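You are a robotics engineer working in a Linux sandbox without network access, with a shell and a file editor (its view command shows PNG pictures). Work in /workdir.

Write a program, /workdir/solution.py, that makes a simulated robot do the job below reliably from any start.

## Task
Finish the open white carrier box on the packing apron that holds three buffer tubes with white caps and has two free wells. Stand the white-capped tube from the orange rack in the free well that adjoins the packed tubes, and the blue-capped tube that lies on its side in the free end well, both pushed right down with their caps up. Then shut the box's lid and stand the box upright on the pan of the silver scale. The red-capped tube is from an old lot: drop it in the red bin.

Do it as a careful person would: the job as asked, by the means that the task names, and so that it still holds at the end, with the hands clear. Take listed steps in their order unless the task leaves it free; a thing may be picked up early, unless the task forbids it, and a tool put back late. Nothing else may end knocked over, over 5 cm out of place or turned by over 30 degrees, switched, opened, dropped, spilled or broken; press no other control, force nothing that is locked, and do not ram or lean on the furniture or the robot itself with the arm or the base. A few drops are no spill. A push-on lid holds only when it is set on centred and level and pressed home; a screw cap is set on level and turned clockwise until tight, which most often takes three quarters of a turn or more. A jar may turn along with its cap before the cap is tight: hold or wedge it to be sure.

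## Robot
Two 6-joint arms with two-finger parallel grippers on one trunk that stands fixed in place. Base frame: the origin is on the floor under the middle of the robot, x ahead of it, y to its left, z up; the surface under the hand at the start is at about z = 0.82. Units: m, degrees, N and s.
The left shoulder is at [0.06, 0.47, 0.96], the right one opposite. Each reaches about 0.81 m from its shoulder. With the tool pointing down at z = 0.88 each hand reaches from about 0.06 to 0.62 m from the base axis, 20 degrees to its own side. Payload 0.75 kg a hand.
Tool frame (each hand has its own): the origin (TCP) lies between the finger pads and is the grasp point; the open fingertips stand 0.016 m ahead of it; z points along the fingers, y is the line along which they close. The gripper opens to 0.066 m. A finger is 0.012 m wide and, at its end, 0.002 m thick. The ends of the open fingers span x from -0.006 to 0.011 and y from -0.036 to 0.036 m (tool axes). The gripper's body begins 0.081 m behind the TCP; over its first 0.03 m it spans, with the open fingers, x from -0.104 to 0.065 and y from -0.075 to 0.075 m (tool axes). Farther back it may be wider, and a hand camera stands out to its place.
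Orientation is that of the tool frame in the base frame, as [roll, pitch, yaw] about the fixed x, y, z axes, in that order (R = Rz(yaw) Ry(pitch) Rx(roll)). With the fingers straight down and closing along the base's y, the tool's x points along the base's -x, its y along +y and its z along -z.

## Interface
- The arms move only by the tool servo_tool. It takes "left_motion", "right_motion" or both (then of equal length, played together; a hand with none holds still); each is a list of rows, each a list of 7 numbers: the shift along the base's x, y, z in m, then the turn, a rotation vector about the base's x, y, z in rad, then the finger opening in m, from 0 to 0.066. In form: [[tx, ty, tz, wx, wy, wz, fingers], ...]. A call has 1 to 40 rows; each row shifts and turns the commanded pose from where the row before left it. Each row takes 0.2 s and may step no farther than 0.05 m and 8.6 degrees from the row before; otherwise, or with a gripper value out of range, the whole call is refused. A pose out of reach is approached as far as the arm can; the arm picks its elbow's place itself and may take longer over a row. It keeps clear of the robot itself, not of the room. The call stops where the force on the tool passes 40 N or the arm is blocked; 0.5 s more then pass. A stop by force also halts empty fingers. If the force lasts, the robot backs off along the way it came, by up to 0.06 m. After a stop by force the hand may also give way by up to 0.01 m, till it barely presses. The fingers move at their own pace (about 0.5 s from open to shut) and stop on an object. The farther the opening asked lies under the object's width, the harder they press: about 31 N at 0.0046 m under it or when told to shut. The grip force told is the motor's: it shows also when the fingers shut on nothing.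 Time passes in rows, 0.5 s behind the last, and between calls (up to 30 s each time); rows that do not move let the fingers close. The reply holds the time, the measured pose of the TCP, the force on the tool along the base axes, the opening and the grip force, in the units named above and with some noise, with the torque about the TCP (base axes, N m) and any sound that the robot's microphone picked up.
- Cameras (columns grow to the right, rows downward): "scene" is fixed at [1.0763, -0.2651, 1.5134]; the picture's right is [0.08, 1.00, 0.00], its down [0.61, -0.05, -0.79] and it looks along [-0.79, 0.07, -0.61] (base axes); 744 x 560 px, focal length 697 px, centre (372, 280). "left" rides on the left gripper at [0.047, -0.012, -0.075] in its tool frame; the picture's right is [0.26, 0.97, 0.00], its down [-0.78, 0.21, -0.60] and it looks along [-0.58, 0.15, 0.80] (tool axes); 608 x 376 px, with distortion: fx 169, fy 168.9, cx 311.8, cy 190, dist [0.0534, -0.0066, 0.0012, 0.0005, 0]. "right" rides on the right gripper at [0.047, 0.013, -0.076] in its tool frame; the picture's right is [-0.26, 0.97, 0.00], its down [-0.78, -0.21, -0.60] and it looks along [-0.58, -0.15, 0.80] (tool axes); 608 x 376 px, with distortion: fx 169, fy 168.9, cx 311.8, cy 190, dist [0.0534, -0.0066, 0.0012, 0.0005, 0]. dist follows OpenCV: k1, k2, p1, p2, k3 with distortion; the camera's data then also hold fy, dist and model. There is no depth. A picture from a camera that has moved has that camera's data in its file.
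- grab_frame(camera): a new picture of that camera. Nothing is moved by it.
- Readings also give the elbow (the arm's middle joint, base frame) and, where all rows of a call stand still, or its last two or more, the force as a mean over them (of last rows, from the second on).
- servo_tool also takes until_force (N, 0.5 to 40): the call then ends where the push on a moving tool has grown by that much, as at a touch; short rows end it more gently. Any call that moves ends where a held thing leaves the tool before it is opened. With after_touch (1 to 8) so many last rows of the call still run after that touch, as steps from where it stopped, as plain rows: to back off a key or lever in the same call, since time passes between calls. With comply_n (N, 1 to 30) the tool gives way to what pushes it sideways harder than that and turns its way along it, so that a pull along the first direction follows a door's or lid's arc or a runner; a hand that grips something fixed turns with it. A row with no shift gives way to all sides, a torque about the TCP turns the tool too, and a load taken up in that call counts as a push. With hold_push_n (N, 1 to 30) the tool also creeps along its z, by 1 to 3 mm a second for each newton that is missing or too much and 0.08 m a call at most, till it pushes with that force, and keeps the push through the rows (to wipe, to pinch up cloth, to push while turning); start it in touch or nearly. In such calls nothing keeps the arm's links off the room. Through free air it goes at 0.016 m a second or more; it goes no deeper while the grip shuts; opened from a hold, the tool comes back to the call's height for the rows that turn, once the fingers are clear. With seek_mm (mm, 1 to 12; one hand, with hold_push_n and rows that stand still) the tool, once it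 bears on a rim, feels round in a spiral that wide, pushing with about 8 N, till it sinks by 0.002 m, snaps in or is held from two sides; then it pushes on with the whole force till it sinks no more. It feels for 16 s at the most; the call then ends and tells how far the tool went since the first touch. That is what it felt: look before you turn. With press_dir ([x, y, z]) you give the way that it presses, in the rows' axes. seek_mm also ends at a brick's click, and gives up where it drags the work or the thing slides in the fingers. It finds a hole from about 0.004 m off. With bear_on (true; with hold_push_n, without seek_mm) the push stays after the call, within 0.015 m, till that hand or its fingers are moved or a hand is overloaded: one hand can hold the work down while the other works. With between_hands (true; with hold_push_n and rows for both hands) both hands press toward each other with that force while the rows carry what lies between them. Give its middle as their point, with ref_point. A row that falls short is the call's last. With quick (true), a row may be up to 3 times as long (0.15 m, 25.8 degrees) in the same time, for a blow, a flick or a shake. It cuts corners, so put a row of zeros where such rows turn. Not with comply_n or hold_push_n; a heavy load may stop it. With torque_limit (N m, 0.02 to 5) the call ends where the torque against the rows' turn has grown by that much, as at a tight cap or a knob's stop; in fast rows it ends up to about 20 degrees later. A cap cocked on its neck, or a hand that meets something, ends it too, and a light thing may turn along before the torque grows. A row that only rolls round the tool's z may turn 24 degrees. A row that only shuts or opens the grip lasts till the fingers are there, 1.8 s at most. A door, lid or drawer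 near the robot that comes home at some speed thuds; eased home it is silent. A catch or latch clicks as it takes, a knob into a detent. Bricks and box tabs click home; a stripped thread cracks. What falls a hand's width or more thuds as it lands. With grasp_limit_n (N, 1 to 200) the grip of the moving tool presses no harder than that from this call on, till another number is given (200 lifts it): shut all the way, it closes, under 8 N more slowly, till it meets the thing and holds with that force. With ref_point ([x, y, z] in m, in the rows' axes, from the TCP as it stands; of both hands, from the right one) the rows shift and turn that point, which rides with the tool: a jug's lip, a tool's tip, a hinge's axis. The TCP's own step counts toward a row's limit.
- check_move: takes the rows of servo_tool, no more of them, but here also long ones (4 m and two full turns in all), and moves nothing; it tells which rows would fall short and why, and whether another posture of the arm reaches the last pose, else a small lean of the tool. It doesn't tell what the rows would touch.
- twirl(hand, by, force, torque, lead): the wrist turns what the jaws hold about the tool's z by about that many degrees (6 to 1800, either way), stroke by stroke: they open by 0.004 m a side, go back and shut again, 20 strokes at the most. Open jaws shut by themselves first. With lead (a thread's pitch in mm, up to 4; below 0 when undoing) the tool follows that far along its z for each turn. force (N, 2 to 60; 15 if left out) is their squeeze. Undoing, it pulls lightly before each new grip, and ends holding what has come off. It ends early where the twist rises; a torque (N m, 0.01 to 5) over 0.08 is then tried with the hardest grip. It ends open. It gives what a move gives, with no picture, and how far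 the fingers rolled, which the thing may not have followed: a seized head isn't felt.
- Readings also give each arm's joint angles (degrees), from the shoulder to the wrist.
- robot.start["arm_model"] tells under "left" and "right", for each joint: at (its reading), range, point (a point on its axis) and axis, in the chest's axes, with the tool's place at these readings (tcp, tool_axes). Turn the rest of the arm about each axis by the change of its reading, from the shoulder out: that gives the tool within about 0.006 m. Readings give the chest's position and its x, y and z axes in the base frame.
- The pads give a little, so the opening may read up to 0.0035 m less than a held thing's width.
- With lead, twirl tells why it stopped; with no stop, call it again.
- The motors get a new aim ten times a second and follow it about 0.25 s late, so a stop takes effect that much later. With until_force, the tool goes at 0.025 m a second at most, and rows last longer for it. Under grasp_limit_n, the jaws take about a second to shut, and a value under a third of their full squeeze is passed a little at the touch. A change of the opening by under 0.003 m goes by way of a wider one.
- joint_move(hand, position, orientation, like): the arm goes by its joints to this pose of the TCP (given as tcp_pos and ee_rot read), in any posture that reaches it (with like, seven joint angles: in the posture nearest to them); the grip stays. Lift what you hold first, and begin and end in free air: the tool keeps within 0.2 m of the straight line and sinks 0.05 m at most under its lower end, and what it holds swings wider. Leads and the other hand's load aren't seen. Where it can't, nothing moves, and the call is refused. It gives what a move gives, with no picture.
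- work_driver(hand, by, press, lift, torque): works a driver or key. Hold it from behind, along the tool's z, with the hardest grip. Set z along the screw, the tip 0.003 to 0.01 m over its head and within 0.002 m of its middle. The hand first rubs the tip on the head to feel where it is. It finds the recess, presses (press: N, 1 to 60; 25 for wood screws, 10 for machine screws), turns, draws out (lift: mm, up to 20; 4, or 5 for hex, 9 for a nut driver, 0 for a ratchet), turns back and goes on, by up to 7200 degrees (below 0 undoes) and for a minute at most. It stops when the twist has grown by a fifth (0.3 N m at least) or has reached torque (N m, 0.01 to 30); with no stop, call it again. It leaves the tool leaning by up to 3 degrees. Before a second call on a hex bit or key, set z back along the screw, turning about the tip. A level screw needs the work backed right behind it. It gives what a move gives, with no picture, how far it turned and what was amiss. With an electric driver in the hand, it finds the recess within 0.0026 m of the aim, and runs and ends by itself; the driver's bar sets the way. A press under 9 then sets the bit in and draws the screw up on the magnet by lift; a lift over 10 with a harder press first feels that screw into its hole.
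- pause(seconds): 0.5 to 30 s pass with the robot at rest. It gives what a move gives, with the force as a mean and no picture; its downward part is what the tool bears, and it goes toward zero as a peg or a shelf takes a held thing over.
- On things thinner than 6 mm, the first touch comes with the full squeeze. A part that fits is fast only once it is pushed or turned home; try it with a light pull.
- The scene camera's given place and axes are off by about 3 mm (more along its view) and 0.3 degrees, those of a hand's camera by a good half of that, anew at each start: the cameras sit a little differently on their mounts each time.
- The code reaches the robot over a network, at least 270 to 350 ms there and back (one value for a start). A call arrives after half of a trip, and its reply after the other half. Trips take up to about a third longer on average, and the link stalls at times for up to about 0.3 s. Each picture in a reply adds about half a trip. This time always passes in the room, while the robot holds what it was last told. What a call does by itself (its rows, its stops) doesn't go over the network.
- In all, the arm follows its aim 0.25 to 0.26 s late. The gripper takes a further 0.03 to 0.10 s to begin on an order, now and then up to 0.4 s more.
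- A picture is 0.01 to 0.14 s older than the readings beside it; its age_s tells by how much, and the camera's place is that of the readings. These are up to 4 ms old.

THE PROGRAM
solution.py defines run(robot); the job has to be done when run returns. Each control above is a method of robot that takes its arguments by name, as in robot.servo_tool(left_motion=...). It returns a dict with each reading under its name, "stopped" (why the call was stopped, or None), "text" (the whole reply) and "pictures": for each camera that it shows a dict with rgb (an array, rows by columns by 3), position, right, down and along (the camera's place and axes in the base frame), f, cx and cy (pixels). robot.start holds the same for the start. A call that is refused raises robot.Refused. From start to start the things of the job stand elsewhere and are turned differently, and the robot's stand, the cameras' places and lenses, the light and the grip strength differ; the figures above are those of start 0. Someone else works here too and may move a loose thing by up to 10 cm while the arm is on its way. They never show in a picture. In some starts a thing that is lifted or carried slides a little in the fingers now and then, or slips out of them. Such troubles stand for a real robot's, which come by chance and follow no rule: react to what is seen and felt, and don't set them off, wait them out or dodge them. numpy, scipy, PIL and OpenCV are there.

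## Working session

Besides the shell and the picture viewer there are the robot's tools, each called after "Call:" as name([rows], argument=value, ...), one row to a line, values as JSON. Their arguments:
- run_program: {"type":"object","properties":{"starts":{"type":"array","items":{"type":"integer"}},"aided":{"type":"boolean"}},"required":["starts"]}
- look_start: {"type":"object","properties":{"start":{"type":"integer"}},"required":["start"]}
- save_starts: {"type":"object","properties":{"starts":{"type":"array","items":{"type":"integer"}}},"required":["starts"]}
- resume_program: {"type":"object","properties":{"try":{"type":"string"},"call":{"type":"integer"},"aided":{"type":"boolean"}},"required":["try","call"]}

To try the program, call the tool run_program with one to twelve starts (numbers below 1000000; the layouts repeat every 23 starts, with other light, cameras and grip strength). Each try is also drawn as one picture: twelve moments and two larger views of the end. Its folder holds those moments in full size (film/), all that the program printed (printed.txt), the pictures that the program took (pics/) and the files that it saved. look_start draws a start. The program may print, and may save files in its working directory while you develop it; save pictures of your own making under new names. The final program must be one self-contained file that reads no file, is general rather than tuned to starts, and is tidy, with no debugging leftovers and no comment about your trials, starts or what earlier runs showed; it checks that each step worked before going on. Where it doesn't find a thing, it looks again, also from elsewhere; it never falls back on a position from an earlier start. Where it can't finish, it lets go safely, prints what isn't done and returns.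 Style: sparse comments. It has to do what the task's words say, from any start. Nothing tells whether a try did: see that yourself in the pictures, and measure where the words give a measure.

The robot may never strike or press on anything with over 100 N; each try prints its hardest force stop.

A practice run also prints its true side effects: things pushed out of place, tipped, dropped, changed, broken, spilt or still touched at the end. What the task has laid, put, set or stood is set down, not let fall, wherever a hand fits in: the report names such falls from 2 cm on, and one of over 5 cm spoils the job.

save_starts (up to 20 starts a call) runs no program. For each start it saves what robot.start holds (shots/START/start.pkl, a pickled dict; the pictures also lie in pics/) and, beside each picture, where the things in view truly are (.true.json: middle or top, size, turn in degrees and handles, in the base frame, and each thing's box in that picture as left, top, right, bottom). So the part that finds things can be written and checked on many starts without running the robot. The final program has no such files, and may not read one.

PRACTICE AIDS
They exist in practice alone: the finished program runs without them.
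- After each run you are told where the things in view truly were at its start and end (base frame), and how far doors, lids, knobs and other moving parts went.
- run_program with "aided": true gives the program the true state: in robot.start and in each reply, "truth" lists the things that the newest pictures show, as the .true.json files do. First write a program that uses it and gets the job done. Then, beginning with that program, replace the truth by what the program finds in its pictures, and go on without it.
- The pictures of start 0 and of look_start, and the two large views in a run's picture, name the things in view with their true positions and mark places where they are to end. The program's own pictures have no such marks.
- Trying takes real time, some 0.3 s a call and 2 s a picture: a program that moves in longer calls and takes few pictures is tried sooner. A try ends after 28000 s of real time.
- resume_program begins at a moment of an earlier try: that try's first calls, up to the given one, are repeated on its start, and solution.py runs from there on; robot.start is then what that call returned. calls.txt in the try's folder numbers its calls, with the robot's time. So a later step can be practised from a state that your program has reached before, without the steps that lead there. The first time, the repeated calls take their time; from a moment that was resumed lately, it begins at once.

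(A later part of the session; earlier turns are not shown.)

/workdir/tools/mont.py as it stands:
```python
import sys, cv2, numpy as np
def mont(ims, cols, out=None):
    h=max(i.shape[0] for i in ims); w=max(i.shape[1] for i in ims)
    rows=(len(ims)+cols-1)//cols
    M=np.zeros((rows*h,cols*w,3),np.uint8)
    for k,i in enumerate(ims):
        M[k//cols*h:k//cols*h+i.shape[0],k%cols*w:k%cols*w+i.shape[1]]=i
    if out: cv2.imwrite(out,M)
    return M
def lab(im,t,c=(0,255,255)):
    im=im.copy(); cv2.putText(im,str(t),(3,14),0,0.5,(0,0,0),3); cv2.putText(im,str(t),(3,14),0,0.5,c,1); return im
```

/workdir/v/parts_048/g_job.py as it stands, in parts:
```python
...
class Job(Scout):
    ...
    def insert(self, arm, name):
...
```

Call:
run_program(starts=[153,154,156,157,159,160,161,162,163,164,166,342])

```text
start 153: the program ran to its end; ended at 391 s after 168 calls; force stops 0; side effects: none; picture: runs/054_start153/film.png
truly, at the start (base frame, m): packed small tube middle [0.636, -0.062, 0.846], turned -90.0 degrees; fourth well of the carrier box in dial pocket 3 top [0.4, 0.115, 0.822], turned -90.0 degrees; loose small tube middle [0.433, -0.023, 0.826], turned 0.0 degrees; last well of the carrier box in dial pocket 3 top [0.4, 0.1, 0.822], turned -90.0 degrees; box lid middle [0.417, 0.13, 0.883], turned to 120.0 degrees (shut 0.0, open 115.0); carrier box middle [0.4, 0.13, 0.845], turned -90.0 degrees; check scale pan top [0.368, -0.13, 0.838], turned -90.0 degrees; red-capped old-lot tube middle [0.53, -0.281, 0.83], turned -101.0 degrees; reject bin middle [0.336, -0.335, 0.855], turned -154.0 degrees; check scale tare button middle [0.292, -0.175, 0.839], slid to -0.0 (shut 0.0, open 0.002); check scale middle [0.35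, -0.13, 0.829], turned -90.0 degrees; packed small tube middle [0.4, 0.13, 0.845], turned -16.0 degrees; packed small tube middle [0.4, 0.145, 0.845], turned -53.0 degrees; packed small tube middle [0.4, 0.16, 0.845], turned -90.0 degrees; steel tray middle [0.535, -0.285, 0.828], turned -95.0 degrees; box lid middle [0.567, 0.05, 0.889], turned to 120.0 degrees (shut 0.0, open 115.0)
truly, at the end (base frame, m): fourth well of the carrier box in dial pocket 3 top [0.37, -0.146, 0.84], turned -81.0 degrees; last well of the carrier box in dial pocket 3 top [0.372, -0.161, 0.84], turned -81.0 degrees; box lid middle [0.365, -0.132, 0.889], turned to -0.0 degrees (shut 0.0, open 115.0); carrier box middle [0.367, -0.131, 0.863], turned -81.0 degrees; check scale pan top [0.368, -0.13, 0.838], turned -90.0 degrees; red-capped old-lot tube middle [0.336, -0.338, 0.83], turned -152.0 degrees; reject bin middle [0.336, -0.335, 0.855], turned -155.0 degrees; print button middle [0.513, -0.515, 0.9], slid to -0.0 (shut 0.0, open 0.004); check scale tare button middle [0.292, -0.175, 0.839], slid to -0.0 (shut 0.0, open 0.002); printer lid middle [0.591, -0.485, 0.902], turned to -0.0 degrees (shut 0.0, open 105.0); label printer middle [0.551, -0.485, 0.857], turned -90.0 degrees
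truly, parts that move: box lid turns from 0 (shut) to 115 (open) degrees: 120 at the start, 120 to 120.1 on the way, 120.1 at the end; check scale tare button slides from 0 (shut) to 2 (open) mm: -0 at the start, -0 to -0 on the way, -0 at the end; box lid turns from 0 (shut) to 115 (open) degrees: 120 at the start, 120 to 120 on the way, 120 at the end; print button slides from 0 (shut) to 4 (open) mm: -0 at the start, -0 to -0 on the way, -0 at the end; box lid turns from 0 (shut) to 115 (open) degrees: 120 at the start, -0 to 120.1 on the way, -0 at the end; reset button slides from 0 (shut) to 4 (open) mm: -0 at the start, -0 to -0 on the way, -0 at the end; emergency stop button slides from 0 (shut) to 7 (open) mm: 0 at the start, 0 to 0 on the way, 0 at the end; printer lid turns from 0 (shut) to 105 (open) degrees: -0 at the start, -0 to -0 on the way, -0 at the end

start 154: the program ran to its end; ended at 416 s after 178 calls; force stops 0; side effects: none; picture: runs/054_start154/film.png
truly, at the start (base frame, m): packed small tube middle [0.636, -0.062, 0.846], turned -90.0 degrees; fourth well of the carrier box in dial pocket 3 top [0.4, 0.115, 0.822], turned -90.0 degrees; loose small tube middle [0.433, -0.023, 0.826], turned 0.0 degrees; last well of the carrier box in dial pocket 3 top [0.4, 0.1, 0.822], turned -90.0 degrees; box lid middle [0.417, 0.13, 0.883], turned to 120.0 degrees (shut 0.0, open 115.0); carrier box middle [0.4, 0.13, 0.845], turned -90.0 degrees; check scale pan top [0.368, -0.13, 0.838], turned -90.0 degrees; red-capped old-lot tube middle [0.53, -0.281, 0.83], turned -101.0 degrees; reject bin middle [0.336, -0.302, 0.855], turned -151.0 degrees; shipping carton left flap middle [0.462, -0.919, 0.904],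 turned to 7.0 degrees (shut -90.0, open 60.0); packed small tube middle [0.4, 0.13, 0.845], turned -16.0 degrees; packed small tube middle [0.4, 0.145, 0.845], turned -53.0 degrees; packed small tube middle [0.4, 0.16, 0.845], turned -90.0 degrees; shipping carton front flap middle [0.414, -0.997, 0.909], turned to 6.0 degrees (shut -90.0, open 60.0); label printer plug middle [0.602, -0.678, 0.872], turned -90.0 degrees; label printer cord middle [0.545, -0.623, 0.831]
truly, at the end (base frame, m): fourth well of the carrier box in dial pocket 3 top [0.369, -0.146, 0.84], turned -81.0 degrees; last well of the carrier box in dial pocket 3 top [0.372, -0.161, 0.84], turned -81.0 degrees; box lid middle [0.365, -0.132, 0.889], turned to -0.0 degrees (shut 0.0, open 115.0); carrier box middle [0.367, -0.132, 0.863], turned -81.0 degrees; check scale pan top [0.368, -0.13, 0.838], turned -90.0 degrees; red-capped old-lot tube middle [0.335, -0.302, 0.83], turned 21.0 degrees; reject bin middle [0.336, -0.302, 0.855], turned -151.0 degrees; print button middle [0.513, -0.515, 0.9], slid to -0.0 (shut 0.0, open 0.004); index button middle [0.546, 0.513, 0.895], slid to -0.0 (shut 0.0, open 0.004); check button middle [0.546, 0.448, 0.895], slid to -0.0 (shut 0.0, open 0.004); reset button middle [0.546, 0.577, 0.895], slid to -0.0 (shut 0.0, open 0.004); check scale tare button middle [0.292, -0.175, 0.839], slid to -0.0 (shut 0.0, open 0.002); emergency stop button middle [0.55, 0.641, 0.916], slid to 0.0 (shut 0.0, open 0.007); printer lid middle [0.591, -0.485, 0.902], turned to -0.0 degrees (shut 0.0, open 105.0); label printer middle [0.551, -0.485, 0.857], turned -90.0 degrees
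truly, parts that move: box lid turns from 0 (shut) to 115 (open) degrees: 120 at the start, -0 to 120.1 on the way, -0 at the end; shipping carton left flap turns from -90 (shut) to 60 (open) degrees: 7 at the start, 7 to 7 on the way, 7 at the end; shipping carton front flap turns from -90 (shut) to 60 (open) degrees: 6 at the start, 6 to 6 on the way, 6 at the end; box lid turns from 0 (shut) to 115 (open) degrees: 120 at the start, 120 to 120 on the way, 120 at the end; box lid turns from 0 (shut) to 115 (open) degrees: 120 at the start, 120 to 120 on the way, 120 at the end; check scale tare button slides from 0 (shut) to 2 (open) mm: -0 at the start, -0 to -0 on the way, -0 at the end; top drawer slides from 0 (shut) to 340 (open) mm: 0 at the start, 0 to 0 on the way, 0 at the end; index button slides from 0 (shut) to 4 (open) mm: -0 at the start, -0 to -0 on the way, -0 at the end

start 156: the program ran to its end; ended at 418 s after 176 calls; force stops 0; side effects: none; picture: runs/054_start156/film.png
truly, at the start (base frame, m): packed small tube middle [0.636, -0.062, 0.846], turned -90.0 degrees; fourth well of the carrier box in dial pocket 3 top [0.4, 0.115, 0.822], turned -90.0 degrees; loose small tube middle [0.433, -0.023, 0.826], turned 0.0 degrees; last well of the carrier box in dial pocket 3 top [0.4, 0.1, 0.822], turned -90.0 degrees; box lid middle [0.417, 0.13, 0.883], turned to 120.0 degrees (shut 0.0, open 115.0); carrier box middle [0.4, 0.13, 0.845], turned -90.0 degrees; check scale pan top [0.368, -0.13, 0.838], turned -90.0 degrees; red-capped old-lot tube middle [0.53, -0.281, 0.83], turned -101.0 degrees; reject bin middle [0.366, -0.355, 0.855], turned 143.0 degrees; check scale tare button middle [0.292, -0.175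, 0.839], slid to -0.0 (shut 0.0, open 0.002); check scale middle [0.35, -0.13, 0.829], turned -90.0 degrees; packed small tube middle [0.4, 0.13, 0.845], turned -16.0 degrees; packed small tube middle [0.4, 0.145, 0.845], turned -53.0 degrees; packed small tube middle [0.4, 0.16, 0.845], turned -90.0 degrees; box lid middle [0.567, 0.05, 0.889], turned to 120.0 degrees (shut 0.0, open 115.0); carrier box middle [0.55, 0.05, 0.851], turned -90.0 degrees
truly, at the end (base frame, m): fourth well of the carrier box in dial pocket 3 top [0.37, -0.146, 0.84], turned -80.0 degrees; last well of the carrier box in dial pocket 3 top [0.372, -0.161, 0.84], turned -80.0 degrees; box lid middle [0.365, -0.131, 0.889], turned to -0.0 degrees (shut 0.0, open 115.0); carrier box middle [0.367, -0.131, 0.863], turned -80.0 degrees; check scale pan top [0.368, -0.13, 0.838], turned -90.0 degrees; red-capped old-lot tube middle [0.361, -0.36, 0.83], turned -36.0 degrees; reject bin middle [0.366, -0.355, 0.855], turned 143.0 degrees; print button middle [0.513, -0.515, 0.9], slid to -0.0 (shut 0.0, open 0.004); check scale tare button middle [0.292, -0.175, 0.839], slid to -0.0 (shut 0.0, open 0.002); printer lid middle [0.591, -0.485, 0.902], turned to -0.0 degrees (shut 0.0, open 105.0); label printer middle [0.551, -0.485, 0.857], turned -90.0 degrees
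truly, parts that move: box lid turns from 0 (shut) to 115 (open) degrees: 120 at the start, 120 to 120 on the way, 120 at the end; check scale tare button slides from 0 (shut) to 2 (open) mm: -0 at the start, -0 to -0 on the way, -0 at the end; box lid turns from 0 (shut) to 115 (open) degrees: 120 at the start, 120 to 120 on the way, 120 at the end; index button slides from 0 (shut) to 4 (open) mm: -0 at the start, -0 to -0 on the way, -0 at the end; box lid turns from 0 (shut) to 115 (open) degrees: 120 at the start, -0 to 120.1 on the way, -0 at the end; print button slides from 0 (shut) to 4 (open) mm: -0 at the start, -0 to -0 on the way, -0 at the end; check button slides from 0 (shut) to 4 (open) mm: -0 at the start, -0 to -0 on the way, -0 at the end; reset button slides from 0 (shut) to 4 (open) mm: -0 at the start, -0 to -0 on the way, -0 at the end

start 157: the program ran to its end; ended at 396 s after 169 calls; force stops 0; side effects: none; picture: runs/054_start157/film.png
truly, at the start (base frame, m): packed small tube middle [0.636, -0.112, 0.846], turned -90.0 degrees; fourth well of the carrier box in dial pocket 3 top [0.4, 0.065, 0.822], turned -90.0 degrees; loose small tube middle [0.433, -0.073, 0.826], turned 0.0 degrees; last well of the carrier box in dial pocket 3 top [0.4, 0.05, 0.822], turned -90.0 degrees; box lid middle [0.417, 0.08, 0.883], turned to 120.0 degrees (shut 0.0, open 115.0); carrier box middle [0.4, 0.08, 0.845], turned -90.0 degrees; check scale pan top [0.368, -0.18, 0.838], turned -90.0 degrees; red-capped old-lot tube middle [0.53, -0.331, 0.83], turned -101.0 degrees; reject bin middle [0.346, -0.411, 0.855], turned -79.0 degrees; check scale tare button middle [0.292, -0.225, 0.839], slid to -0.0 (shut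 0.0, open 0.002); check scale middle [0.35, -0.18, 0.829], turned -90.0 degrees; packed small tube middle [0.4, 0.095, 0.845], turned -53.0 degrees; packed small tube middle [0.4, 0.11, 0.845], turned -90.0 degrees; packed small tube middle [0.4, 0.08, 0.845], turned -16.0 degrees; steel tray middle [0.535, -0.335, 0.828], turned -95.0 degrees; box lid middle [0.567, 0.0, 0.889], turned to 120.0 degrees (shut 0.0, open 115.0)
truly, at the end (base frame, m): fourth well of the carrier box in dial pocket 3 top [0.369, -0.165, 0.84], turned 90.0 degrees; last well of the carrier box in dial pocket 3 top [0.369, -0.15, 0.84], turned 90.0 degrees; box lid middle [0.371, -0.18, 0.889], turned to -0.0 degrees (shut 0.0, open 115.0); carrier box middle [0.369, -0.18, 0.863], turned 90.0 degrees; check scale pan top [0.368, -0.18, 0.838], turned -90.0 degrees; red-capped old-lot tube middle [0.346, -0.413, 0.83], turned -72.0 degrees; reject bin middle [0.346, -0.411, 0.855], turned -79.0 degrees; print button middle [0.513, -0.565, 0.9], slid to -0.0 (shut 0.0, open 0.004); check scale tare button middle [0.292, -0.225, 0.839], slid to -0.0 (shut 0.0, open 0.002); index button middle [0.546, 0.463, 0.895], slid to -0.0 (shut 0.0, open 0.004); reset button middle [0.546, 0.527, 0.895], slid to -0.0 (shut 0.0, open 0.004); emergency stop button middle [0.55, 0.591, 0.916], slid to 0.0 (shut 0.0, open 0.007); printer lid middle [0.591, -0.535, 0.902], turned to -0.0 degrees (shut 0.0, open 105.0); label printer middle [0.551, -0.535, 0.857], turned -90.0 degrees; check scale middle [0.35, -0.18, 0.829], turned -90.0 degrees
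truly, parts that move: box lid turns from 0 (shut) to 115 (open) degrees: 120 at the start, 120 to 120.1 on the way, 120.1 at the end; check scale tare button slides from 0 (shut) to 2 (open) mm: -0 at the start, -0 to -0 on the way, -0 at the end; box lid turns from 0 (shut) to 115 (open) degrees: 120 at the start, 120 to 120 on the way, 120 at the end; print button slides from 0 (shut) to 4 (open) mm: -0 at the start, -0 to -0 on the way, -0 at the end; index button slides from 0 (shut) to 4 (open) mm: -0 at the start, -0 to -0 on the way, -0 at the end; top drawer slides from 0 (shut) to 340 (open) mm: 0 at the start, 0 to 0 on the way, 0 at the end; check button slides from 0 (shut) to 4 (open) mm: -0 at the start, -0 to -0 on the way, -0 at the end; box lid turns from 0 (shut) to 115 (open) degrees: 120 at the start, -0 to 120.1 on the way, -0 at the end

start 159: the program ran to its end; ended at 426 s after 183 calls; force stops 0; side effects: none; picture: runs/054_start159/film.png
truly, at the start (base frame, m): packed small tube middle [0.636, -0.062, 0.846], turned -90.0 degrees; fourth well of the carrier box in dial pocket 3 top [0.4, 0.115, 0.822], turned -90.0 degrees; loose small tube middle [0.433, -0.023, 0.826], turned 0.0 degrees; last well of the carrier box in dial pocket 3 top [0.4, 0.1, 0.822], turned -90.0 degrees; box lid middle [0.417, 0.13, 0.883], turned to 120.0 degrees (shut 0.0, open 115.0); carrier box middle [0.4, 0.13, 0.845], turned -90.0 degrees; check scale pan top [0.368, -0.13, 0.838], turned -90.0 degrees; red-capped old-lot tube middle [0.53, -0.281, 0.83], turned -101.0 degrees; reject bin middle [0.325, -0.33, 0.855], turned 140.0 degrees; check scale tare button middle [0.292, -0.175, 0.839], slid to -0.0 (shut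 0.0, open 0.002); check scale middle [0.35, -0.13, 0.829], turned -90.0 degrees; packed small tube middle [0.4, 0.13, 0.845], turned -16.0 degrees; packed small tube middle [0.4, 0.145, 0.845], turned -53.0 degrees; packed small tube middle [0.4, 0.16, 0.845], turned -90.0 degrees; steel tray middle [0.535, -0.285, 0.828], turned -95.0 degrees; box lid middle [0.567, 0.05, 0.889], turned to 120.0 degrees (shut 0.0, open 115.0)
truly, at the end (base frame, m): fourth well of the carrier box in dial pocket 3 top [0.371, -0.148, 0.84], turned -80.0 degrees; last well of the carrier box in dial pocket 3 top [0.374, -0.162, 0.84], turned -80.0 degrees; box lid middle [0.366, -0.133, 0.889], turned to 0.2 degrees (shut 0.0, open 115.0); carrier box middle [0.368, -0.133, 0.863], turned -80.0 degrees; check scale pan top [0.368, -0.13, 0.838], turned -90.0 degrees; red-capped old-lot tube middle [0.318, -0.338, 0.83], turned -33.0 degrees; reject bin middle [0.325, -0.33, 0.855], turned 140.0 degrees; print button middle [0.513, -0.515, 0.9], slid to -0.0 (shut 0.0, open 0.004); check scale tare button middle [0.292, -0.175, 0.839], slid to -0.0 (shut 0.0, open 0.002); printer lid middle [0.591, -0.485, 0.902], turned to -0.0 degrees (shut 0.0, open 105.0); label printer middle [0.551, -0.485, 0.857], turned -90.0 degrees
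truly, parts that move: box lid turns from 0 (shut) to 115 (open) degrees: 120 at the start, 120 to 120 on the way, 120 at the end; check scale tare button slides from 0 (shut) to 2 (open) mm: -0 at the start, -0 to -0 on the way, -0 at the end; box lid turns from 0 (shut) to 115 (open) degrees: 120 at the start, 120 to 120 on the way, 120 at the end; print button slides from 0 (shut) to 4 (open) mm: -0 at the start, -0 to -0 on the way, -0 at the end; check button slides from 0 (shut) to 4 (open) mm: -0 at the start, -0 to -0 on the way, -0 at the end; top drawer slides from 0 (shut) to 340 (open) mm: 0 at the start, 0 to 0 on the way, 0 at the end; box lid turns from 0 (shut) to 115 (open) degrees: 120 at the start, 0.2 to 120 on the way, 0.2 at the end; reset button slides from 0 (shut) to 4 (open) mm: -0 at the start, -0 to -0 on the way, -0 at the end

start 160: the program ran to its end; ended at 449 s after 182 calls; force stops 0; side effects: none; picture: runs/054_start160/film.png
truly, at the start (base frame, m): packed small tube middle [0.636, -0.112, 0.846], turned -90.0 degrees; fourth well of the carrier box in dial pocket 3 top [0.4, 0.065, 0.822], turned -90.0 degrees; loose small tube middle [0.433, -0.073, 0.826], turned 0.0 degrees; last well of the carrier box in dial pocket 3 top [0.4, 0.05, 0.822], turned -90.0 degrees; box lid middle [0.417, 0.08, 0.883], turned to 120.0 degrees (shut 0.0, open 115.0); carrier box middle [0.4, 0.08, 0.845], turned -90.0 degrees; check scale pan top [0.368, -0.18, 0.838], turned -90.0 degrees; red-capped old-lot tube middle [0.53, -0.331, 0.83], turned -101.0 degrees; reject bin middle [0.275, -0.407, 0.855], turned -114.0 degrees; check scale tare button middle [0.292, -0.225, 0.839], slid to -0.0 (shut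 0.0, open 0.002); check scale middle [0.35, -0.18, 0.829], turned -90.0 degrees; packed small tube middle [0.4, 0.095, 0.845], turned -53.0 degrees; packed small tube middle [0.4, 0.08, 0.845], turned -16.0 degrees; packed small tube middle [0.4, 0.11, 0.845], turned -90.0 degrees; steel tray middle [0.535, -0.335, 0.828], turned -95.0 degrees; box lid middle [0.567, 0.0, 0.889], turned to 120.0 degrees (shut 0.0, open 115.0)
truly, at the end (base frame, m): fourth well of the carrier box in dial pocket 3 top [0.368, -0.167, 0.84], turned 90.0 degrees; last well of the carrier box in dial pocket 3 top [0.369, -0.152, 0.84], turned 90.0 degrees; box lid middle [0.371, -0.182, 0.889], turned to -0.0 degrees (shut 0.0, open 115.0); carrier box middle [0.368, -0.182, 0.863], turned 90.0 degrees; check scale pan top [0.368, -0.18, 0.838], turned -90.0 degrees; red-capped old-lot tube middle [0.276, -0.408, 0.83], turned -112.0 degrees; reject bin middle [0.275, -0.407, 0.855], turned -114.0 degrees; print button middle [0.513, -0.565, 0.9], slid to -0.0 (shut 0.0, open 0.004); check scale tare button middle [0.292, -0.225, 0.839], slid to -0.0 (shut 0.0, open 0.002); emergency stop button middle [0.55, 0.591, 0.916], slid to 0.0 (shut 0.0, open 0.007); printer lid middle [0.591, -0.535, 0.902], turned to -0.0 degrees (shut 0.0, open 105.0); label printer middle [0.551, -0.535, 0.857], turned -90.0 degrees; check scale middle [0.35, -0.18, 0.829], turned -90.0 degrees
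truly, parts that move: box lid turns from 0 (shut) to 115 (open) degrees: 120 at the start, 120 to 120 on the way, 120 at the end; check scale tare button slides from 0 (shut) to 2 (open) mm: -0 at the start, -0 to -0 on the way, -0 at the end; box lid turns from 0 (shut) to 115 (open) degrees: 120 at the start, 120 to 120 on the way, 120 at the end; printer lid turns from 0 (shut) to 105 (open) degrees: -0 at the start, -0 to -0 on the way, -0 at the end; box lid turns from 0 (shut) to 115 (open) degrees: 120 at the start, -0 to 120.1 on the way, -0 at the end; print button slides from 0 (shut) to 4 (open) mm: -0 at the start, -0 to -0 on the way, -0 at the end; reset button slides from 0 (shut) to 4 (open) mm: -0 at the start, -0 to -0 on the way, -0 at the end; index button slides from 0 (shut) to 4 (open) mm: -0 at the start, -0 to -0 on the way, -0 at the end

start 161: the program ran to its end; ended at 420 s after 175 calls; force stops 0; side effects: none; picture: runs/054_start161/film.png
truly, at the start (base frame, m): packed small tube middle [0.636, -0.112, 0.846], turned -90.0 degrees; fourth well of the carrier box in dial pocket 3 top [0.4, 0.065, 0.822], turned -90.0 degrees; loose small tube middle [0.433, -0.073, 0.826], turned 0.0 degrees; last well of the carrier box in dial pocket 3 top [0.4, 0.05, 0.822], turned -90.0 degrees; box lid middle [0.417, 0.08, 0.883], turned to 120.0 degrees (shut 0.0, open 115.0); carrier box middle [0.4, 0.08, 0.845], turned -90.0 degrees; check scale pan top [0.368, -0.18, 0.838], turned -90.0 degrees; red-capped old-lot tube middle [0.53, -0.331, 0.83], turned -101.0 degrees; reject bin middle [0.351, -0.458, 0.855], turned 18.0 degrees; check scale tare button middle [0.292, -0.225, 0.839], slid to -0.0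 (shut 0.0, open 0.002); check scale middle [0.35, -0.18, 0.829], turned -90.0 degrees; packed small tube middle [0.4, 0.08, 0.845], turned -16.0 degrees; packed small tube middle [0.4, 0.095, 0.845], turned -53.0 degrees; packed small tube middle [0.4, 0.11, 0.845], turned -90.0 degrees; steel tray middle [0.535, -0.335, 0.828], turned -95.0 degrees; box lid middle [0.567, 0.0, 0.889], turned to 120.0 degrees (shut 0.0, open 115.0)
truly, at the end (base frame, m): fourth well of the carrier box in dial pocket 3 top [0.368, -0.165, 0.84], turned 90.0 degrees; last well of the carrier box in dial pocket 3 top [0.368, -0.15, 0.84], turned 90.0 degrees; box lid middle [0.37, -0.18, 0.889], turned to -0.0 degrees (shut 0.0, open 115.0); carrier box middle [0.368, -0.18, 0.863], turned 90.0 degrees; check scale pan top [0.368, -0.18, 0.838], turned -90.0 degrees; red-capped old-lot tube middle [0.349, -0.455, 0.83], turned -156.0 degrees; reject bin middle [0.351, -0.458, 0.855], turned 18.0 degrees; print button middle [0.513, -0.565, 0.9], slid to -0.0 (shut 0.0, open 0.004); check scale tare button middle [0.292, -0.225, 0.839], slid to -0.0 (shut 0.0, open 0.002); emergency stop button middle [0.55, 0.591, 0.916], slid to 0.0 (shut 0.0, open 0.007); check button middle [0.546, 0.399, 0.895], slid to -0.0 (shut 0.0, open 0.004); printer lid middle [0.591, -0.535, 0.902], turned to -0.0 degrees (shut 0.0, open 105.0); label printer middle [0.551, -0.535, 0.857], turned -90.0 degrees; check scale middle [0.35, -0.18, 0.829], turned -90.0 degrees
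truly, parts that move: box lid turns from 0 (shut) to 115 (open) degrees: 120 at the start, 120 to 120 on the way, 120 at the end; check scale tare button slides from 0 (shut) to 2 (open) mm: -0 at the start, -0 to -0 on the way, -0 at the end; box lid turns from 0 (shut) to 115 (open) degrees: 120 at the start, 120 to 120 on the way, 120 at the end; check button slides from 0 (shut) to 4 (open) mm: -0 at the start, -0 to -0 on the way, -0 at the end; top drawer slides from 0 (shut) to 340 (open) mm: 0 at the start, 0 to 0 on the way, 0 at the end; print button slides from 0 (shut) to 4 (open) mm: -0 at the start, -0 to -0 on the way, -0 at the end; box lid turns from 0 (shut) to 115 (open) degrees: 120 at the start, -0 to 120.1 on the way, -0 at the end; reset button slides from 0 (shut) to 4 (open) mm: -0 at the start, -0 to -0 on the way, -0 at the end

start 162: the program ran to its end; ended at 441 s after 188 calls; force stops 0; side effects: none; picture: runs/054_start162/film.png
truly, at the start (base frame, m): packed small tube middle [0.636, -0.112, 0.846], turned -90.0 degrees; fourth well of the carrier box in dial pocket 3 top [0.4, 0.065, 0.822], turned -90.0 degrees; loose small tube middle [0.433, -0.073, 0.826], turned 0.0 degrees; last well of the carrier box in dial pocket 3 top [0.4, 0.05, 0.822], turned -90.0 degrees; box lid middle [0.417, 0.08, 0.883], turned to 120.0 degrees (shut 0.0, open 115.0); carrier box middle [0.4, 0.08, 0.845], turned -90.0 degrees; check scale pan top [0.368, -0.18, 0.838], turned -90.0 degrees; red-capped old-lot tube middle [0.53, -0.331, 0.83], turned -101.0 degrees; reject bin middle [0.326, -0.339, 0.855], turned 113.0 degrees; check scale tare button middle [0.292, -0.225, 0.839], slid to -0.0 (shut 0.0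, open 0.002); check scale middle [0.35, -0.18, 0.829], turned -90.0 degrees; packed small tube middle [0.4, 0.08, 0.845], turned -16.0 degrees; packed small tube middle [0.4, 0.095, 0.845], turned -53.0 degrees; packed small tube middle [0.4, 0.11, 0.845], turned -90.0 degrees; steel tray middle [0.535, -0.335, 0.828], turned -95.0 degrees; box lid middle [0.567, 0.0, 0.889], turned to 120.0 degrees (shut 0.0, open 115.0)
truly, at the end (base frame, m): fourth well of the carrier box in dial pocket 3 top [0.368, -0.165, 0.84], turned 89.0 degrees; last well of the carrier box in dial pocket 3 top [0.369, -0.15, 0.84], turned 89.0 degrees; box lid middle [0.37, -0.18, 0.889], turned to -0.0 degrees (shut 0.0, open 115.0); carrier box middle [0.368, -0.18, 0.863], turned 89.0 degrees; check scale pan top [0.368, -0.18, 0.838], turned -90.0 degrees; red-capped old-lot tube middle [0.314, -0.345, 0.83], turned 105.0 degrees; reject bin middle [0.326, -0.339, 0.855], turned 113.0 degrees; print button middle [0.513, -0.565, 0.9], slid to -0.0 (shut 0.0, open 0.004); check scale tare button middle [0.292, -0.225, 0.839], slid to -0.0 (shut 0.0, open 0.002); emergency stop button middle [0.55, 0.591, 0.916], slid to 0.0 (shut 0.0, open 0.007); printer lid middle [0.591, -0.535, 0.902], turned to -0.0 degrees (shut 0.0, open 105.0); label printer middle [0.551, -0.535, 0.857], turned -90.0 degrees; check scale middle [0.35, -0.18, 0.829], turned -90.0 degrees
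truly, parts that move: box lid turns from 0 (shut) to 115 (open) degrees: 120 at the start, 120 to 120.1 on the way, 120.1 at the end; check scale tare button slides from 0 (shut) to 2 (open) mm: -0 at the start, -0 to -0 on the way, -0 at the end; box lid turns from 0 (shut) to 115 (open) degrees: 120 at the start, 120 to 120 on the way, 120 at the end; print button slides from 0 (shut) to 4 (open) mm: -0 at the start, -0 to -0 on the way, -0 at the end; top drawer slides from 0 (shut) to 340 (open) mm: 0 at the start, 0 to 0 on the way, 0 at the end; check button slides from 0 (shut) to 4 (open) mm: -0 at the start, -0 to -0 on the way, -0 at the end; box lid turns from 0 (shut) to 115 (open) degrees: 120 at the start, -0 to 120.1 on the way, -0 at the end; emergency stop button slides from 0 (shut) to 7 (open) mm: 0 at the start, 0 to 0 on the way, 0 at the end

start 163: the program ran to its end; ended at 418 s after 179 calls; force stops 0; side effects: none; picture: runs/054_start163/film.png
truly, at the start (base frame, m): packed small tube middle [0.636, -0.162, 0.846], turned -90.0 degrees; fourth well of the carrier box in dial pocket 3 top [0.4, 0.015, 0.822], turned -90.0 degrees; loose small tube middle [0.433, -0.123, 0.826], turned 0.0 degrees; last well of the carrier box in dial pocket 3 top [0.4, 0.0, 0.822], turned -90.0 degrees; box lid middle [0.417, 0.03, 0.883], turned to 120.0 degrees (shut 0.0, open 115.0); carrier box middle [0.4, 0.03, 0.845], turned -90.0 degrees; check scale pan top [0.368, -0.23, 0.838], turned -90.0 degrees; red-capped old-lot tube middle [0.53, -0.381, 0.83], turned -101.0 degrees; reject bin middle [0.293, -0.427, 0.855], turned 27.0 degrees; packed small tube middle [0.4, 0.06, 0.845], turned -90.0 degrees; packed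 small tube middle [0.4, 0.045, 0.845], turned -53.0 degrees; packed small tube middle [0.4, 0.03, 0.845], turned -16.0 degrees; steel tray middle [0.535, -0.385, 0.828], turned -95.0 degrees; check scale tare button middle [0.292, -0.275, 0.839], slid to -0.0 (shut 0.0, open 0.002); check scale middle [0.35, -0.23, 0.829], turned -90.0 degrees; print button middle [0.513, -0.615, 0.9], slid to -0.0 (shut 0.0, open 0.004)
truly, at the end (base frame, m): fourth well of the carrier box in dial pocket 3 top [0.369, -0.215, 0.84], turned 90.0 degrees; last well of the carrier box in dial pocket 3 top [0.369, -0.2, 0.84], turned 90.0 degrees; box lid middle [0.371, -0.23, 0.889], turned to -0.0 degrees (shut 0.0, open 115.0); carrier box middle [0.368, -0.23, 0.863], turned 90.0 degrees; check scale pan top [0.368, -0.23, 0.838], turned -90.0 degrees; red-capped old-lot tube middle [0.29, -0.427, 0.83], turned -147.0 degrees; reject bin middle [0.293, -0.427, 0.855], turned 27.0 degrees; check scale tare button middle [0.292, -0.275, 0.839], slid to -0.0 (shut 0.0, open 0.002); print button middle [0.513, -0.615, 0.9], slid to -0.0 (shut 0.0, open 0.004); emergency stop button middle [0.55, 0.541, 0.916], slid to 0.0 (shut 0.0, open 0.007); reset button middle [0.546, 0.477, 0.895], slid to -0.0 (shut 0.0, open 0.004); check scale middle [0.35, -0.23, 0.829], turned -90.0 degrees; printer lid middle [0.591, -0.585, 0.902], turned to -0.0 degrees (shut 0.0, open 105.0); label printer middle [0.551, -0.585, 0.857], turned -90.0 degrees; steel tray middle [0.539, -0.378, 0.828], turned -95.0 degrees
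truly, parts that move: box lid turns from 0 (shut) to 115 (open) degrees: 120 at the start, -0 to 120 on the way, -0 at the end; check scale tare button slides from 0 (shut) to 2 (open) mm: -0 at the start, -0 to -0 on the way, -0 at the end; print button slides from 0 (shut) to 4 (open) mm: -0 at the start, -0 to -0 on the way, -0 at the end; box lid turns from 0 (shut) to 115 (open) degrees: 120 at the start, 120 to 120 on the way, 120 at the end; box lid turns from 0 (shut) to 115 (open) degrees: 120 at the start, 120 to 120 on the way, 120 at the end; reset button slides from 0 (shut) to 4 (open) mm: -0 at the start, -0 to -0 on the way, -0 at the end; index button slides from 0 (shut) to 4 (open) mm: -0 at the start, -0 to -0 on the way, -0 at the end; emergency stop button slides from 0 (shut) to 7 (open) mm: 0 at the start, 0 to 0 on the way, 0 at the end

start 164: the program ran to its end; ended at 545 s after 223 calls; force stops 0; side effects: none; picture: runs/054_start164/film.png
truly, at the start (base frame, m): packed small tube middle [0.636, -0.062, 0.846], turned -90.0 degrees; fourth well of the carrier box in dial pocket 3 top [0.4, 0.115, 0.822], turned -90.0 degrees; loose small tube middle [0.433, -0.023, 0.826], turned 0.0 degrees; last well of the carrier box in dial pocket 3 top [0.4, 0.1, 0.822], turned -90.0 degrees; box lid middle [0.417, 0.13, 0.883], turned to 120.0 degrees (shut 0.0, open 115.0); carrier box middle [0.4, 0.13, 0.845], turned -90.0 degrees; check scale pan top [0.368, -0.13, 0.838], turned -90.0 degrees; red-capped old-lot tube middle [0.53, -0.281, 0.83], turned -101.0 degrees; reject bin middle [0.298, -0.388, 0.855], turned -175.0 degrees; check scale tare button middle [0.292, -0.175, 0.839], slid to -0.0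 (shut 0.0, open 0.002); packed small tube middle [0.4, 0.13, 0.845], turned -16.0 degrees; check scale middle [0.35, -0.13, 0.829], turned -90.0 degrees; packed small tube middle [0.4, 0.145, 0.845], turned -53.0 degrees; packed small tube middle [0.4, 0.16, 0.845], turned -90.0 degrees; box lid middle [0.567, 0.05, 0.889], turned to 120.0 degrees (shut 0.0, open 115.0); carrier box middle [0.55, 0.05, 0.851], turned -90.0 degrees
truly, at the end (base frame, m): fourth well of the carrier box in dial pocket 3 top [0.37, -0.147, 0.84], turned -80.0 degrees; last well of the carrier box in dial pocket 3 top [0.373, -0.162, 0.84], turned -80.0 degrees; box lid middle [0.365, -0.133, 0.889], turned to -0.0 degrees (shut 0.0, open 115.0); carrier box middle [0.368, -0.132, 0.863], turned -80.0 degrees; check scale pan top [0.368, -0.13, 0.838], turned -90.0 degrees; red-capped old-lot tube middle [0.313, -0.001, 0.826], turned 97.0 degrees; reject bin middle [0.298, -0.388, 0.855], turned -175.0 degrees; print button middle [0.513, -0.515, 0.9], slid to -0.0 (shut 0.0, open 0.004); index button middle [0.546, 0.513, 0.895], slid to -0.0 (shut 0.0, open 0.004); check button middle [0.546, 0.449, 0.895], slid to -0.0 (shut 0.0, open 0.004); reset button middle [0.546, 0.577, 0.895], slid to -0.0 (shut 0.0, open 0.004); emergency stop button middle [0.55, 0.641, 0.916], slid to 0.0 (shut 0.0, open 0.007); check scale tare button middle [0.292, -0.175, 0.839], slid to -0.0 (shut 0.0, open 0.002); printer lid middle [0.591, -0.485, 0.902], turned to -0.0 degrees (shut 0.0, open 105.0); label printer middle [0.551, -0.485, 0.857], turned -90.0 degrees
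truly, parts that move: box lid turns from 0 (shut) to 115 (open) degrees: 120 at the start, 120 to 120 on the way, 120 at the end; check scale tare button slides from 0 (shut) to 2 (open) mm: -0 at the start, -0 to -0 on the way, -0 at the end; box lid turns from 0 (shut) to 115 (open) degrees: 120 at the start, 120 to 120 on the way, 120 at the end; top drawer slides from 0 (shut) to 340 (open) mm: 0 at the start, 0 to 0 on the way, 0 at the end; box lid turns from 0 (shut) to 115 (open) degrees: 120 at the start, -0 to 120 on the way, -0 at the end; print button slides from 0 (shut) to 4 (open) mm: -0 at the start, -0 to -0 on the way, -0 at the end; index button slides from 0 (shut) to 4 (open) mm: -0 at the start, -0 to -0 on the way, -0 at the end; check button slides from 0 (shut) to 4 (open) mm: -0 at the start, -0 to -0 on the way, -0 at the end
Not done (the bin is not where it was): drop the red-capped tube in the bin.

start 166: the program ran to its end; ended at 397 s after 170 calls; force stops 0; side effects: none; picture: runs/054_start166/film.png
truly, at the start (base frame, m): packed small tube middle [0.636, -0.062, 0.846], turned -90.0 degrees; fourth well of the carrier box in dial pocket 3 top [0.4, 0.115, 0.822], turned -90.0 degrees; loose small tube middle [0.433, -0.023, 0.826], turned 0.0 degrees; last well of the carrier box in dial pocket 3 top [0.4, 0.1, 0.822], turned -90.0 degrees; box lid middle [0.417, 0.13, 0.883], turned to 120.0 degrees (shut 0.0, open 115.0); carrier box middle [0.4, 0.13, 0.845], turned -90.0 degrees; check scale pan top [0.368, -0.13, 0.838], turned -90.0 degrees; red-capped old-lot tube middle [0.53, -0.281, 0.83], turned -101.0 degrees; reject bin middle [0.274, -0.382, 0.855], turned 9.0 degrees; check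 scale tare button middle [0.292, -0.175, 0.839], slid to -0.0 (shut 0.0, open 0.002); check scale middle [0.35, -0.13, 0.829], turned -90.0 degrees; packed small tube middle [0.4, 0.13, 0.845], turned -16.0 degrees; packed small tube middle [0.4, 0.145, 0.845], turned -53.0 degrees; packed small tube middle [0.4, 0.16, 0.845], turned -90.0 degrees; box lid middle [0.567, 0.05, 0.889], turned to 120.0 degrees (shut 0.0, open 115.0); carrier box middle [0.55, 0.05, 0.851], turned -90.0 degrees
truly, at the end (base frame, m): fourth well of the carrier box in dial pocket 3 top [0.369, -0.144, 0.84], turned -80.0 degrees; last well of the carrier box in dial pocket 3 top [0.372, -0.159, 0.84], turned -80.0 degrees; box lid middle [0.365, -0.13, 0.889], turned to -0.0 degrees (shut 0.0, open 115.0); carrier box middle [0.367, -0.129, 0.863], turned -80.0 degrees; check scale pan top [0.368, -0.13, 0.838], turned -90.0 degrees; red-capped old-lot tube middle [0.239, -0.383, 0.83], turned -177.0 degrees; reject bin middle [0.274, -0.382, 0.855], turned 9.0 degrees; print button middle [0.513, -0.515, 0.9], slid to -0.0 (shut 0.0, open 0.004); check button middle [0.546, 0.448, 0.895], slid to -0.0 (shut 0.0, open 0.004); check scale tare button middle [0.292, -0.175, 0.839], slid to -0.0 (shut 0.0, open 0.002); printer lid middle [0.591, -0.485, 0.902], turned to -0.0 degrees (shut 0.0, open 105.0); label printer middle [0.551, -0.485, 0.857], turned -90.0 degrees
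truly, parts that move: box lid turns from 0 (shut) to 115 (open) degrees: 120 at the start, 120 to 120 on the way, 120 at the end; check scale tare button slides from 0 (shut) to 2 (open) mm: -0 at the start, -0 to -0 on the way, -0 at the end; box lid turns from 0 (shut) to 115 (open) degrees: 120 at the start, 120 to 120 on the way, 120 at the end; check button slides from 0 (shut) to 4 (open) mm: -0 at the start, -0 to -0 on the way, -0 at the end; top drawer slides from 0 (shut) to 340 (open) mm: 0 at the start, 0 to 0 on the way, 0 at the end; box lid turns from 0 (shut) to 115 (open) degrees: 120 at the start, -0 to 120 on the way, -0 at the end; reset button slides from 0 (shut) to 4 (open) mm: -0 at the start, -0 to -0 on the way, -0 at the end; emergency stop button slides from 0 (shut) to 7 (open) mm: 0 at the start, 0 to 0 on the way, 0 at the end

start 342: the program ran to its end; ended at 436 s after 201 calls; force stops 0; side effects: none; picture: runs/054_start342/film.png
truly, at the start (base frame, m): packed small tube middle [0.636, 0.138, 0.846], turned -90.0 degrees; fourth well of the carrier box in dial pocket 3 top [0.4, 0.315, 0.822], turned -90.0 degrees; loose small tube middle [0.433, 0.177, 0.826], turned 0.0 degrees; last well of the carrier box in dial pocket 3 top [0.4, 0.3, 0.822], turned -90.0 degrees; box lid middle [0.417, 0.33, 0.883], turned to 120.0 degrees (shut 0.0, open 115.0); carrier box middle [0.4, 0.33, 0.845], turned -90.0 degrees; check scale pan top [0.368, 0.07, 0.838], turned -90.0 degrees; red-capped old-lot tube middle [0.53, -0.081, 0.83], turned -101.0 degrees; reject bin middle [0.303, -0.179, 0.855], turned 35.0 degrees; packed small tube middle [0.4, 0.36, 0.845], turned -90.0 degrees; packed small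 tube middle [0.4, 0.345, 0.845], turned -53.0 degrees; print button middle [0.513, -0.315, 0.9], slid to -0.0 (shut 0.0, open 0.004); packed small tube middle [0.4, 0.33, 0.845], turned -16.0 degrees; label printer plug middle [0.602, -0.477, 0.872], turned -90.0 degrees; label printer cord middle [0.546, -0.422, 0.831]; shipping carton left flap middle [0.462, -0.719, 0.904], turned to 7.0 degrees (shut -90.0, open 60.0)
truly, at the end (base frame, m): fourth well of the carrier box in dial pocket 3 top [0.368, 0.054, 0.84], turned -90.0 degrees; last well of the carrier box in dial pocket 3 top [0.368, 0.039, 0.84], turned -90.0 degrees; box lid middle [0.366, 0.069, 0.889], turned to -0.0 degrees (shut 0.0, open 115.0); carrier box middle [0.368, 0.069, 0.863], turned -90.0 degrees; check scale pan top [0.368, 0.07, 0.838], turned -90.0 degrees; red-capped old-lot tube middle [0.289, -0.158, 0.83], turned 29.0 degrees; reject bin middle [0.303, -0.179, 0.855], turned 35.0 degrees; shipping carton left flap middle [0.462, -0.719, 0.904], turned to 7.0 degrees (shut -90.0, open 60.0); print button middle [0.513, -0.315, 0.9], slid to -0.0 (shut 0.0, open 0.004); shipping carton front flap middle [0.415, -0.797, 0.909], turned to 6.0 degrees (shut -90.0, open 60.0); label printer cord middle [0.546, -0.422, 0.831]; label printer plug middle [0.602, -0.477, 0.872], turned -90.0 degrees
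truly, parts that move: box lid turns from 0 (shut) to 115 (open) degrees: 120 at the start, -0 to 120.1 on the way, -0 at the end; print button slides from 0 (shut) to 4 (open) mm: -0 at the start, -0 to -0 on the way, -0 at the end; shipping carton left flap turns from -90 (shut) to 60 (open) degrees: 7 at the start, 7 to 7 on the way, 7 at the end; box lid turns from 0 (shut) to 115 (open) degrees: 120 at the start, 120 to 120 on the way, 120 at the end; box lid turns from 0 (shut) to 115 (open) degrees: 120 at the start, 120 to 120 on the way, 120 at the end; check button slides from 0 (shut) to 4 (open) mm: -0 at the start, -0 to -0 on the way, -0 at the end; check scale tare button slides from 0 (shut) to 2 (open) mm: -0 at the start, -0 to -0 on the way, -0 at the end; top drawer slides from 0 (shut) to 340 (open) mm: 0 at the start, 0 to 0 on the way, 0 at the end
```

```bash
cd /workdir && ls runs/054_start164/pics/*.png | sed 's#.*/##; s/.png//' | tail -n 40 | tr '\n' ' '; grep -n "def bin_shape" -B3 -A28 parts/b_zshapes.py; cat > /tmp/t.py <<'EOF'
import sys,json,glob; sys.path.insert(0,'/workdir/tools')
from mont import *
fs=sorted(glob.glob('runs/054_start164/pics/*.png'))
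mont([lab(cv2.resize(cv2.imread(f),None,fx=s,fy=s),f[-13:]) for f,s in zip(fs[-2:],(1.1,.8))],2,'v/bin_a.png')
EOF
python /tmp/t.py
```

```text
137_left 138_right 147_left 149_left 151_left 154_left 173_left 175_left 184_left 186_left 188_left 197_left 198_scene 203_left 205_scene 207_right 209_right 211_right 213_right 219_right 221_right 222_scene 224_scene 226_right 227_scene 229_scene 231_right 232_scene 234_scene 236_right 237_scene 239_scene 241_right 242_scene 244_scene 246_right 247_scene 249_scene 251_right 252_scene 158-                             for i in (-1, 1) for j in (-1, 1)])
159-
160-
161:def bin_shape(eye):
162-    middle = BIN_CORNERS.mean(0)
163-    sight = (BIN_CORNERS - eye) @ aligning(Z, middle - eye)
164-    outline = BIN_CORNERS[cv2.convexHull((sight[:, :2] / sight[:, 2:]).astype(np.float32), returnPoints=False)[:, 0]]
165-    return np.vstack([segment(a, b, 2 * middle - a - b, RED, step=7 * MM)
166-                      for a, b in zip(outline, np.roll(outline, 1, 0)) if min(a[2], b[2]) == 0 or max(a[1], b[1]) > 0])
167-
168-
169-# Sections of a finger, from its tip back: the tool's z, the least and the greatest x, the thickness.
170-FINGER = np.array([[16, -2, 8.5, 2], [-20, -10, 19, 12], [-52, -17, 30, 19], [-60, -16, 26, 19]]) * MM
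171-
172-
173-def finger_corners(width, side):
174-    return np.array([(x, side * (width / 2 + t), z)
175-                     for z, low, high, thick in FINGER for x in (low, high) for t in (0, thick)])
176-
177-
178-def finger_points(width):
179-    points = []
180-    for z in np.linspace(FINGER[0, 0], -0.08, 13):
181-        low, high, thick = (np.interp(-z, -FINGER[:, 0], column) for column in FINGER.T[1:])
182-        across = np.linspace(low, high, int((high - low) / 0.009) + 2)
183-        points += [(x, side * (width / 2 + t), z) for x in across for side in (-1, 1) for t in (0, thick)]
184-    return np.array(points)
185-
186-
187-def finger_shape(width):
188-    parts = []
189-    for s in (-1, 1):
```

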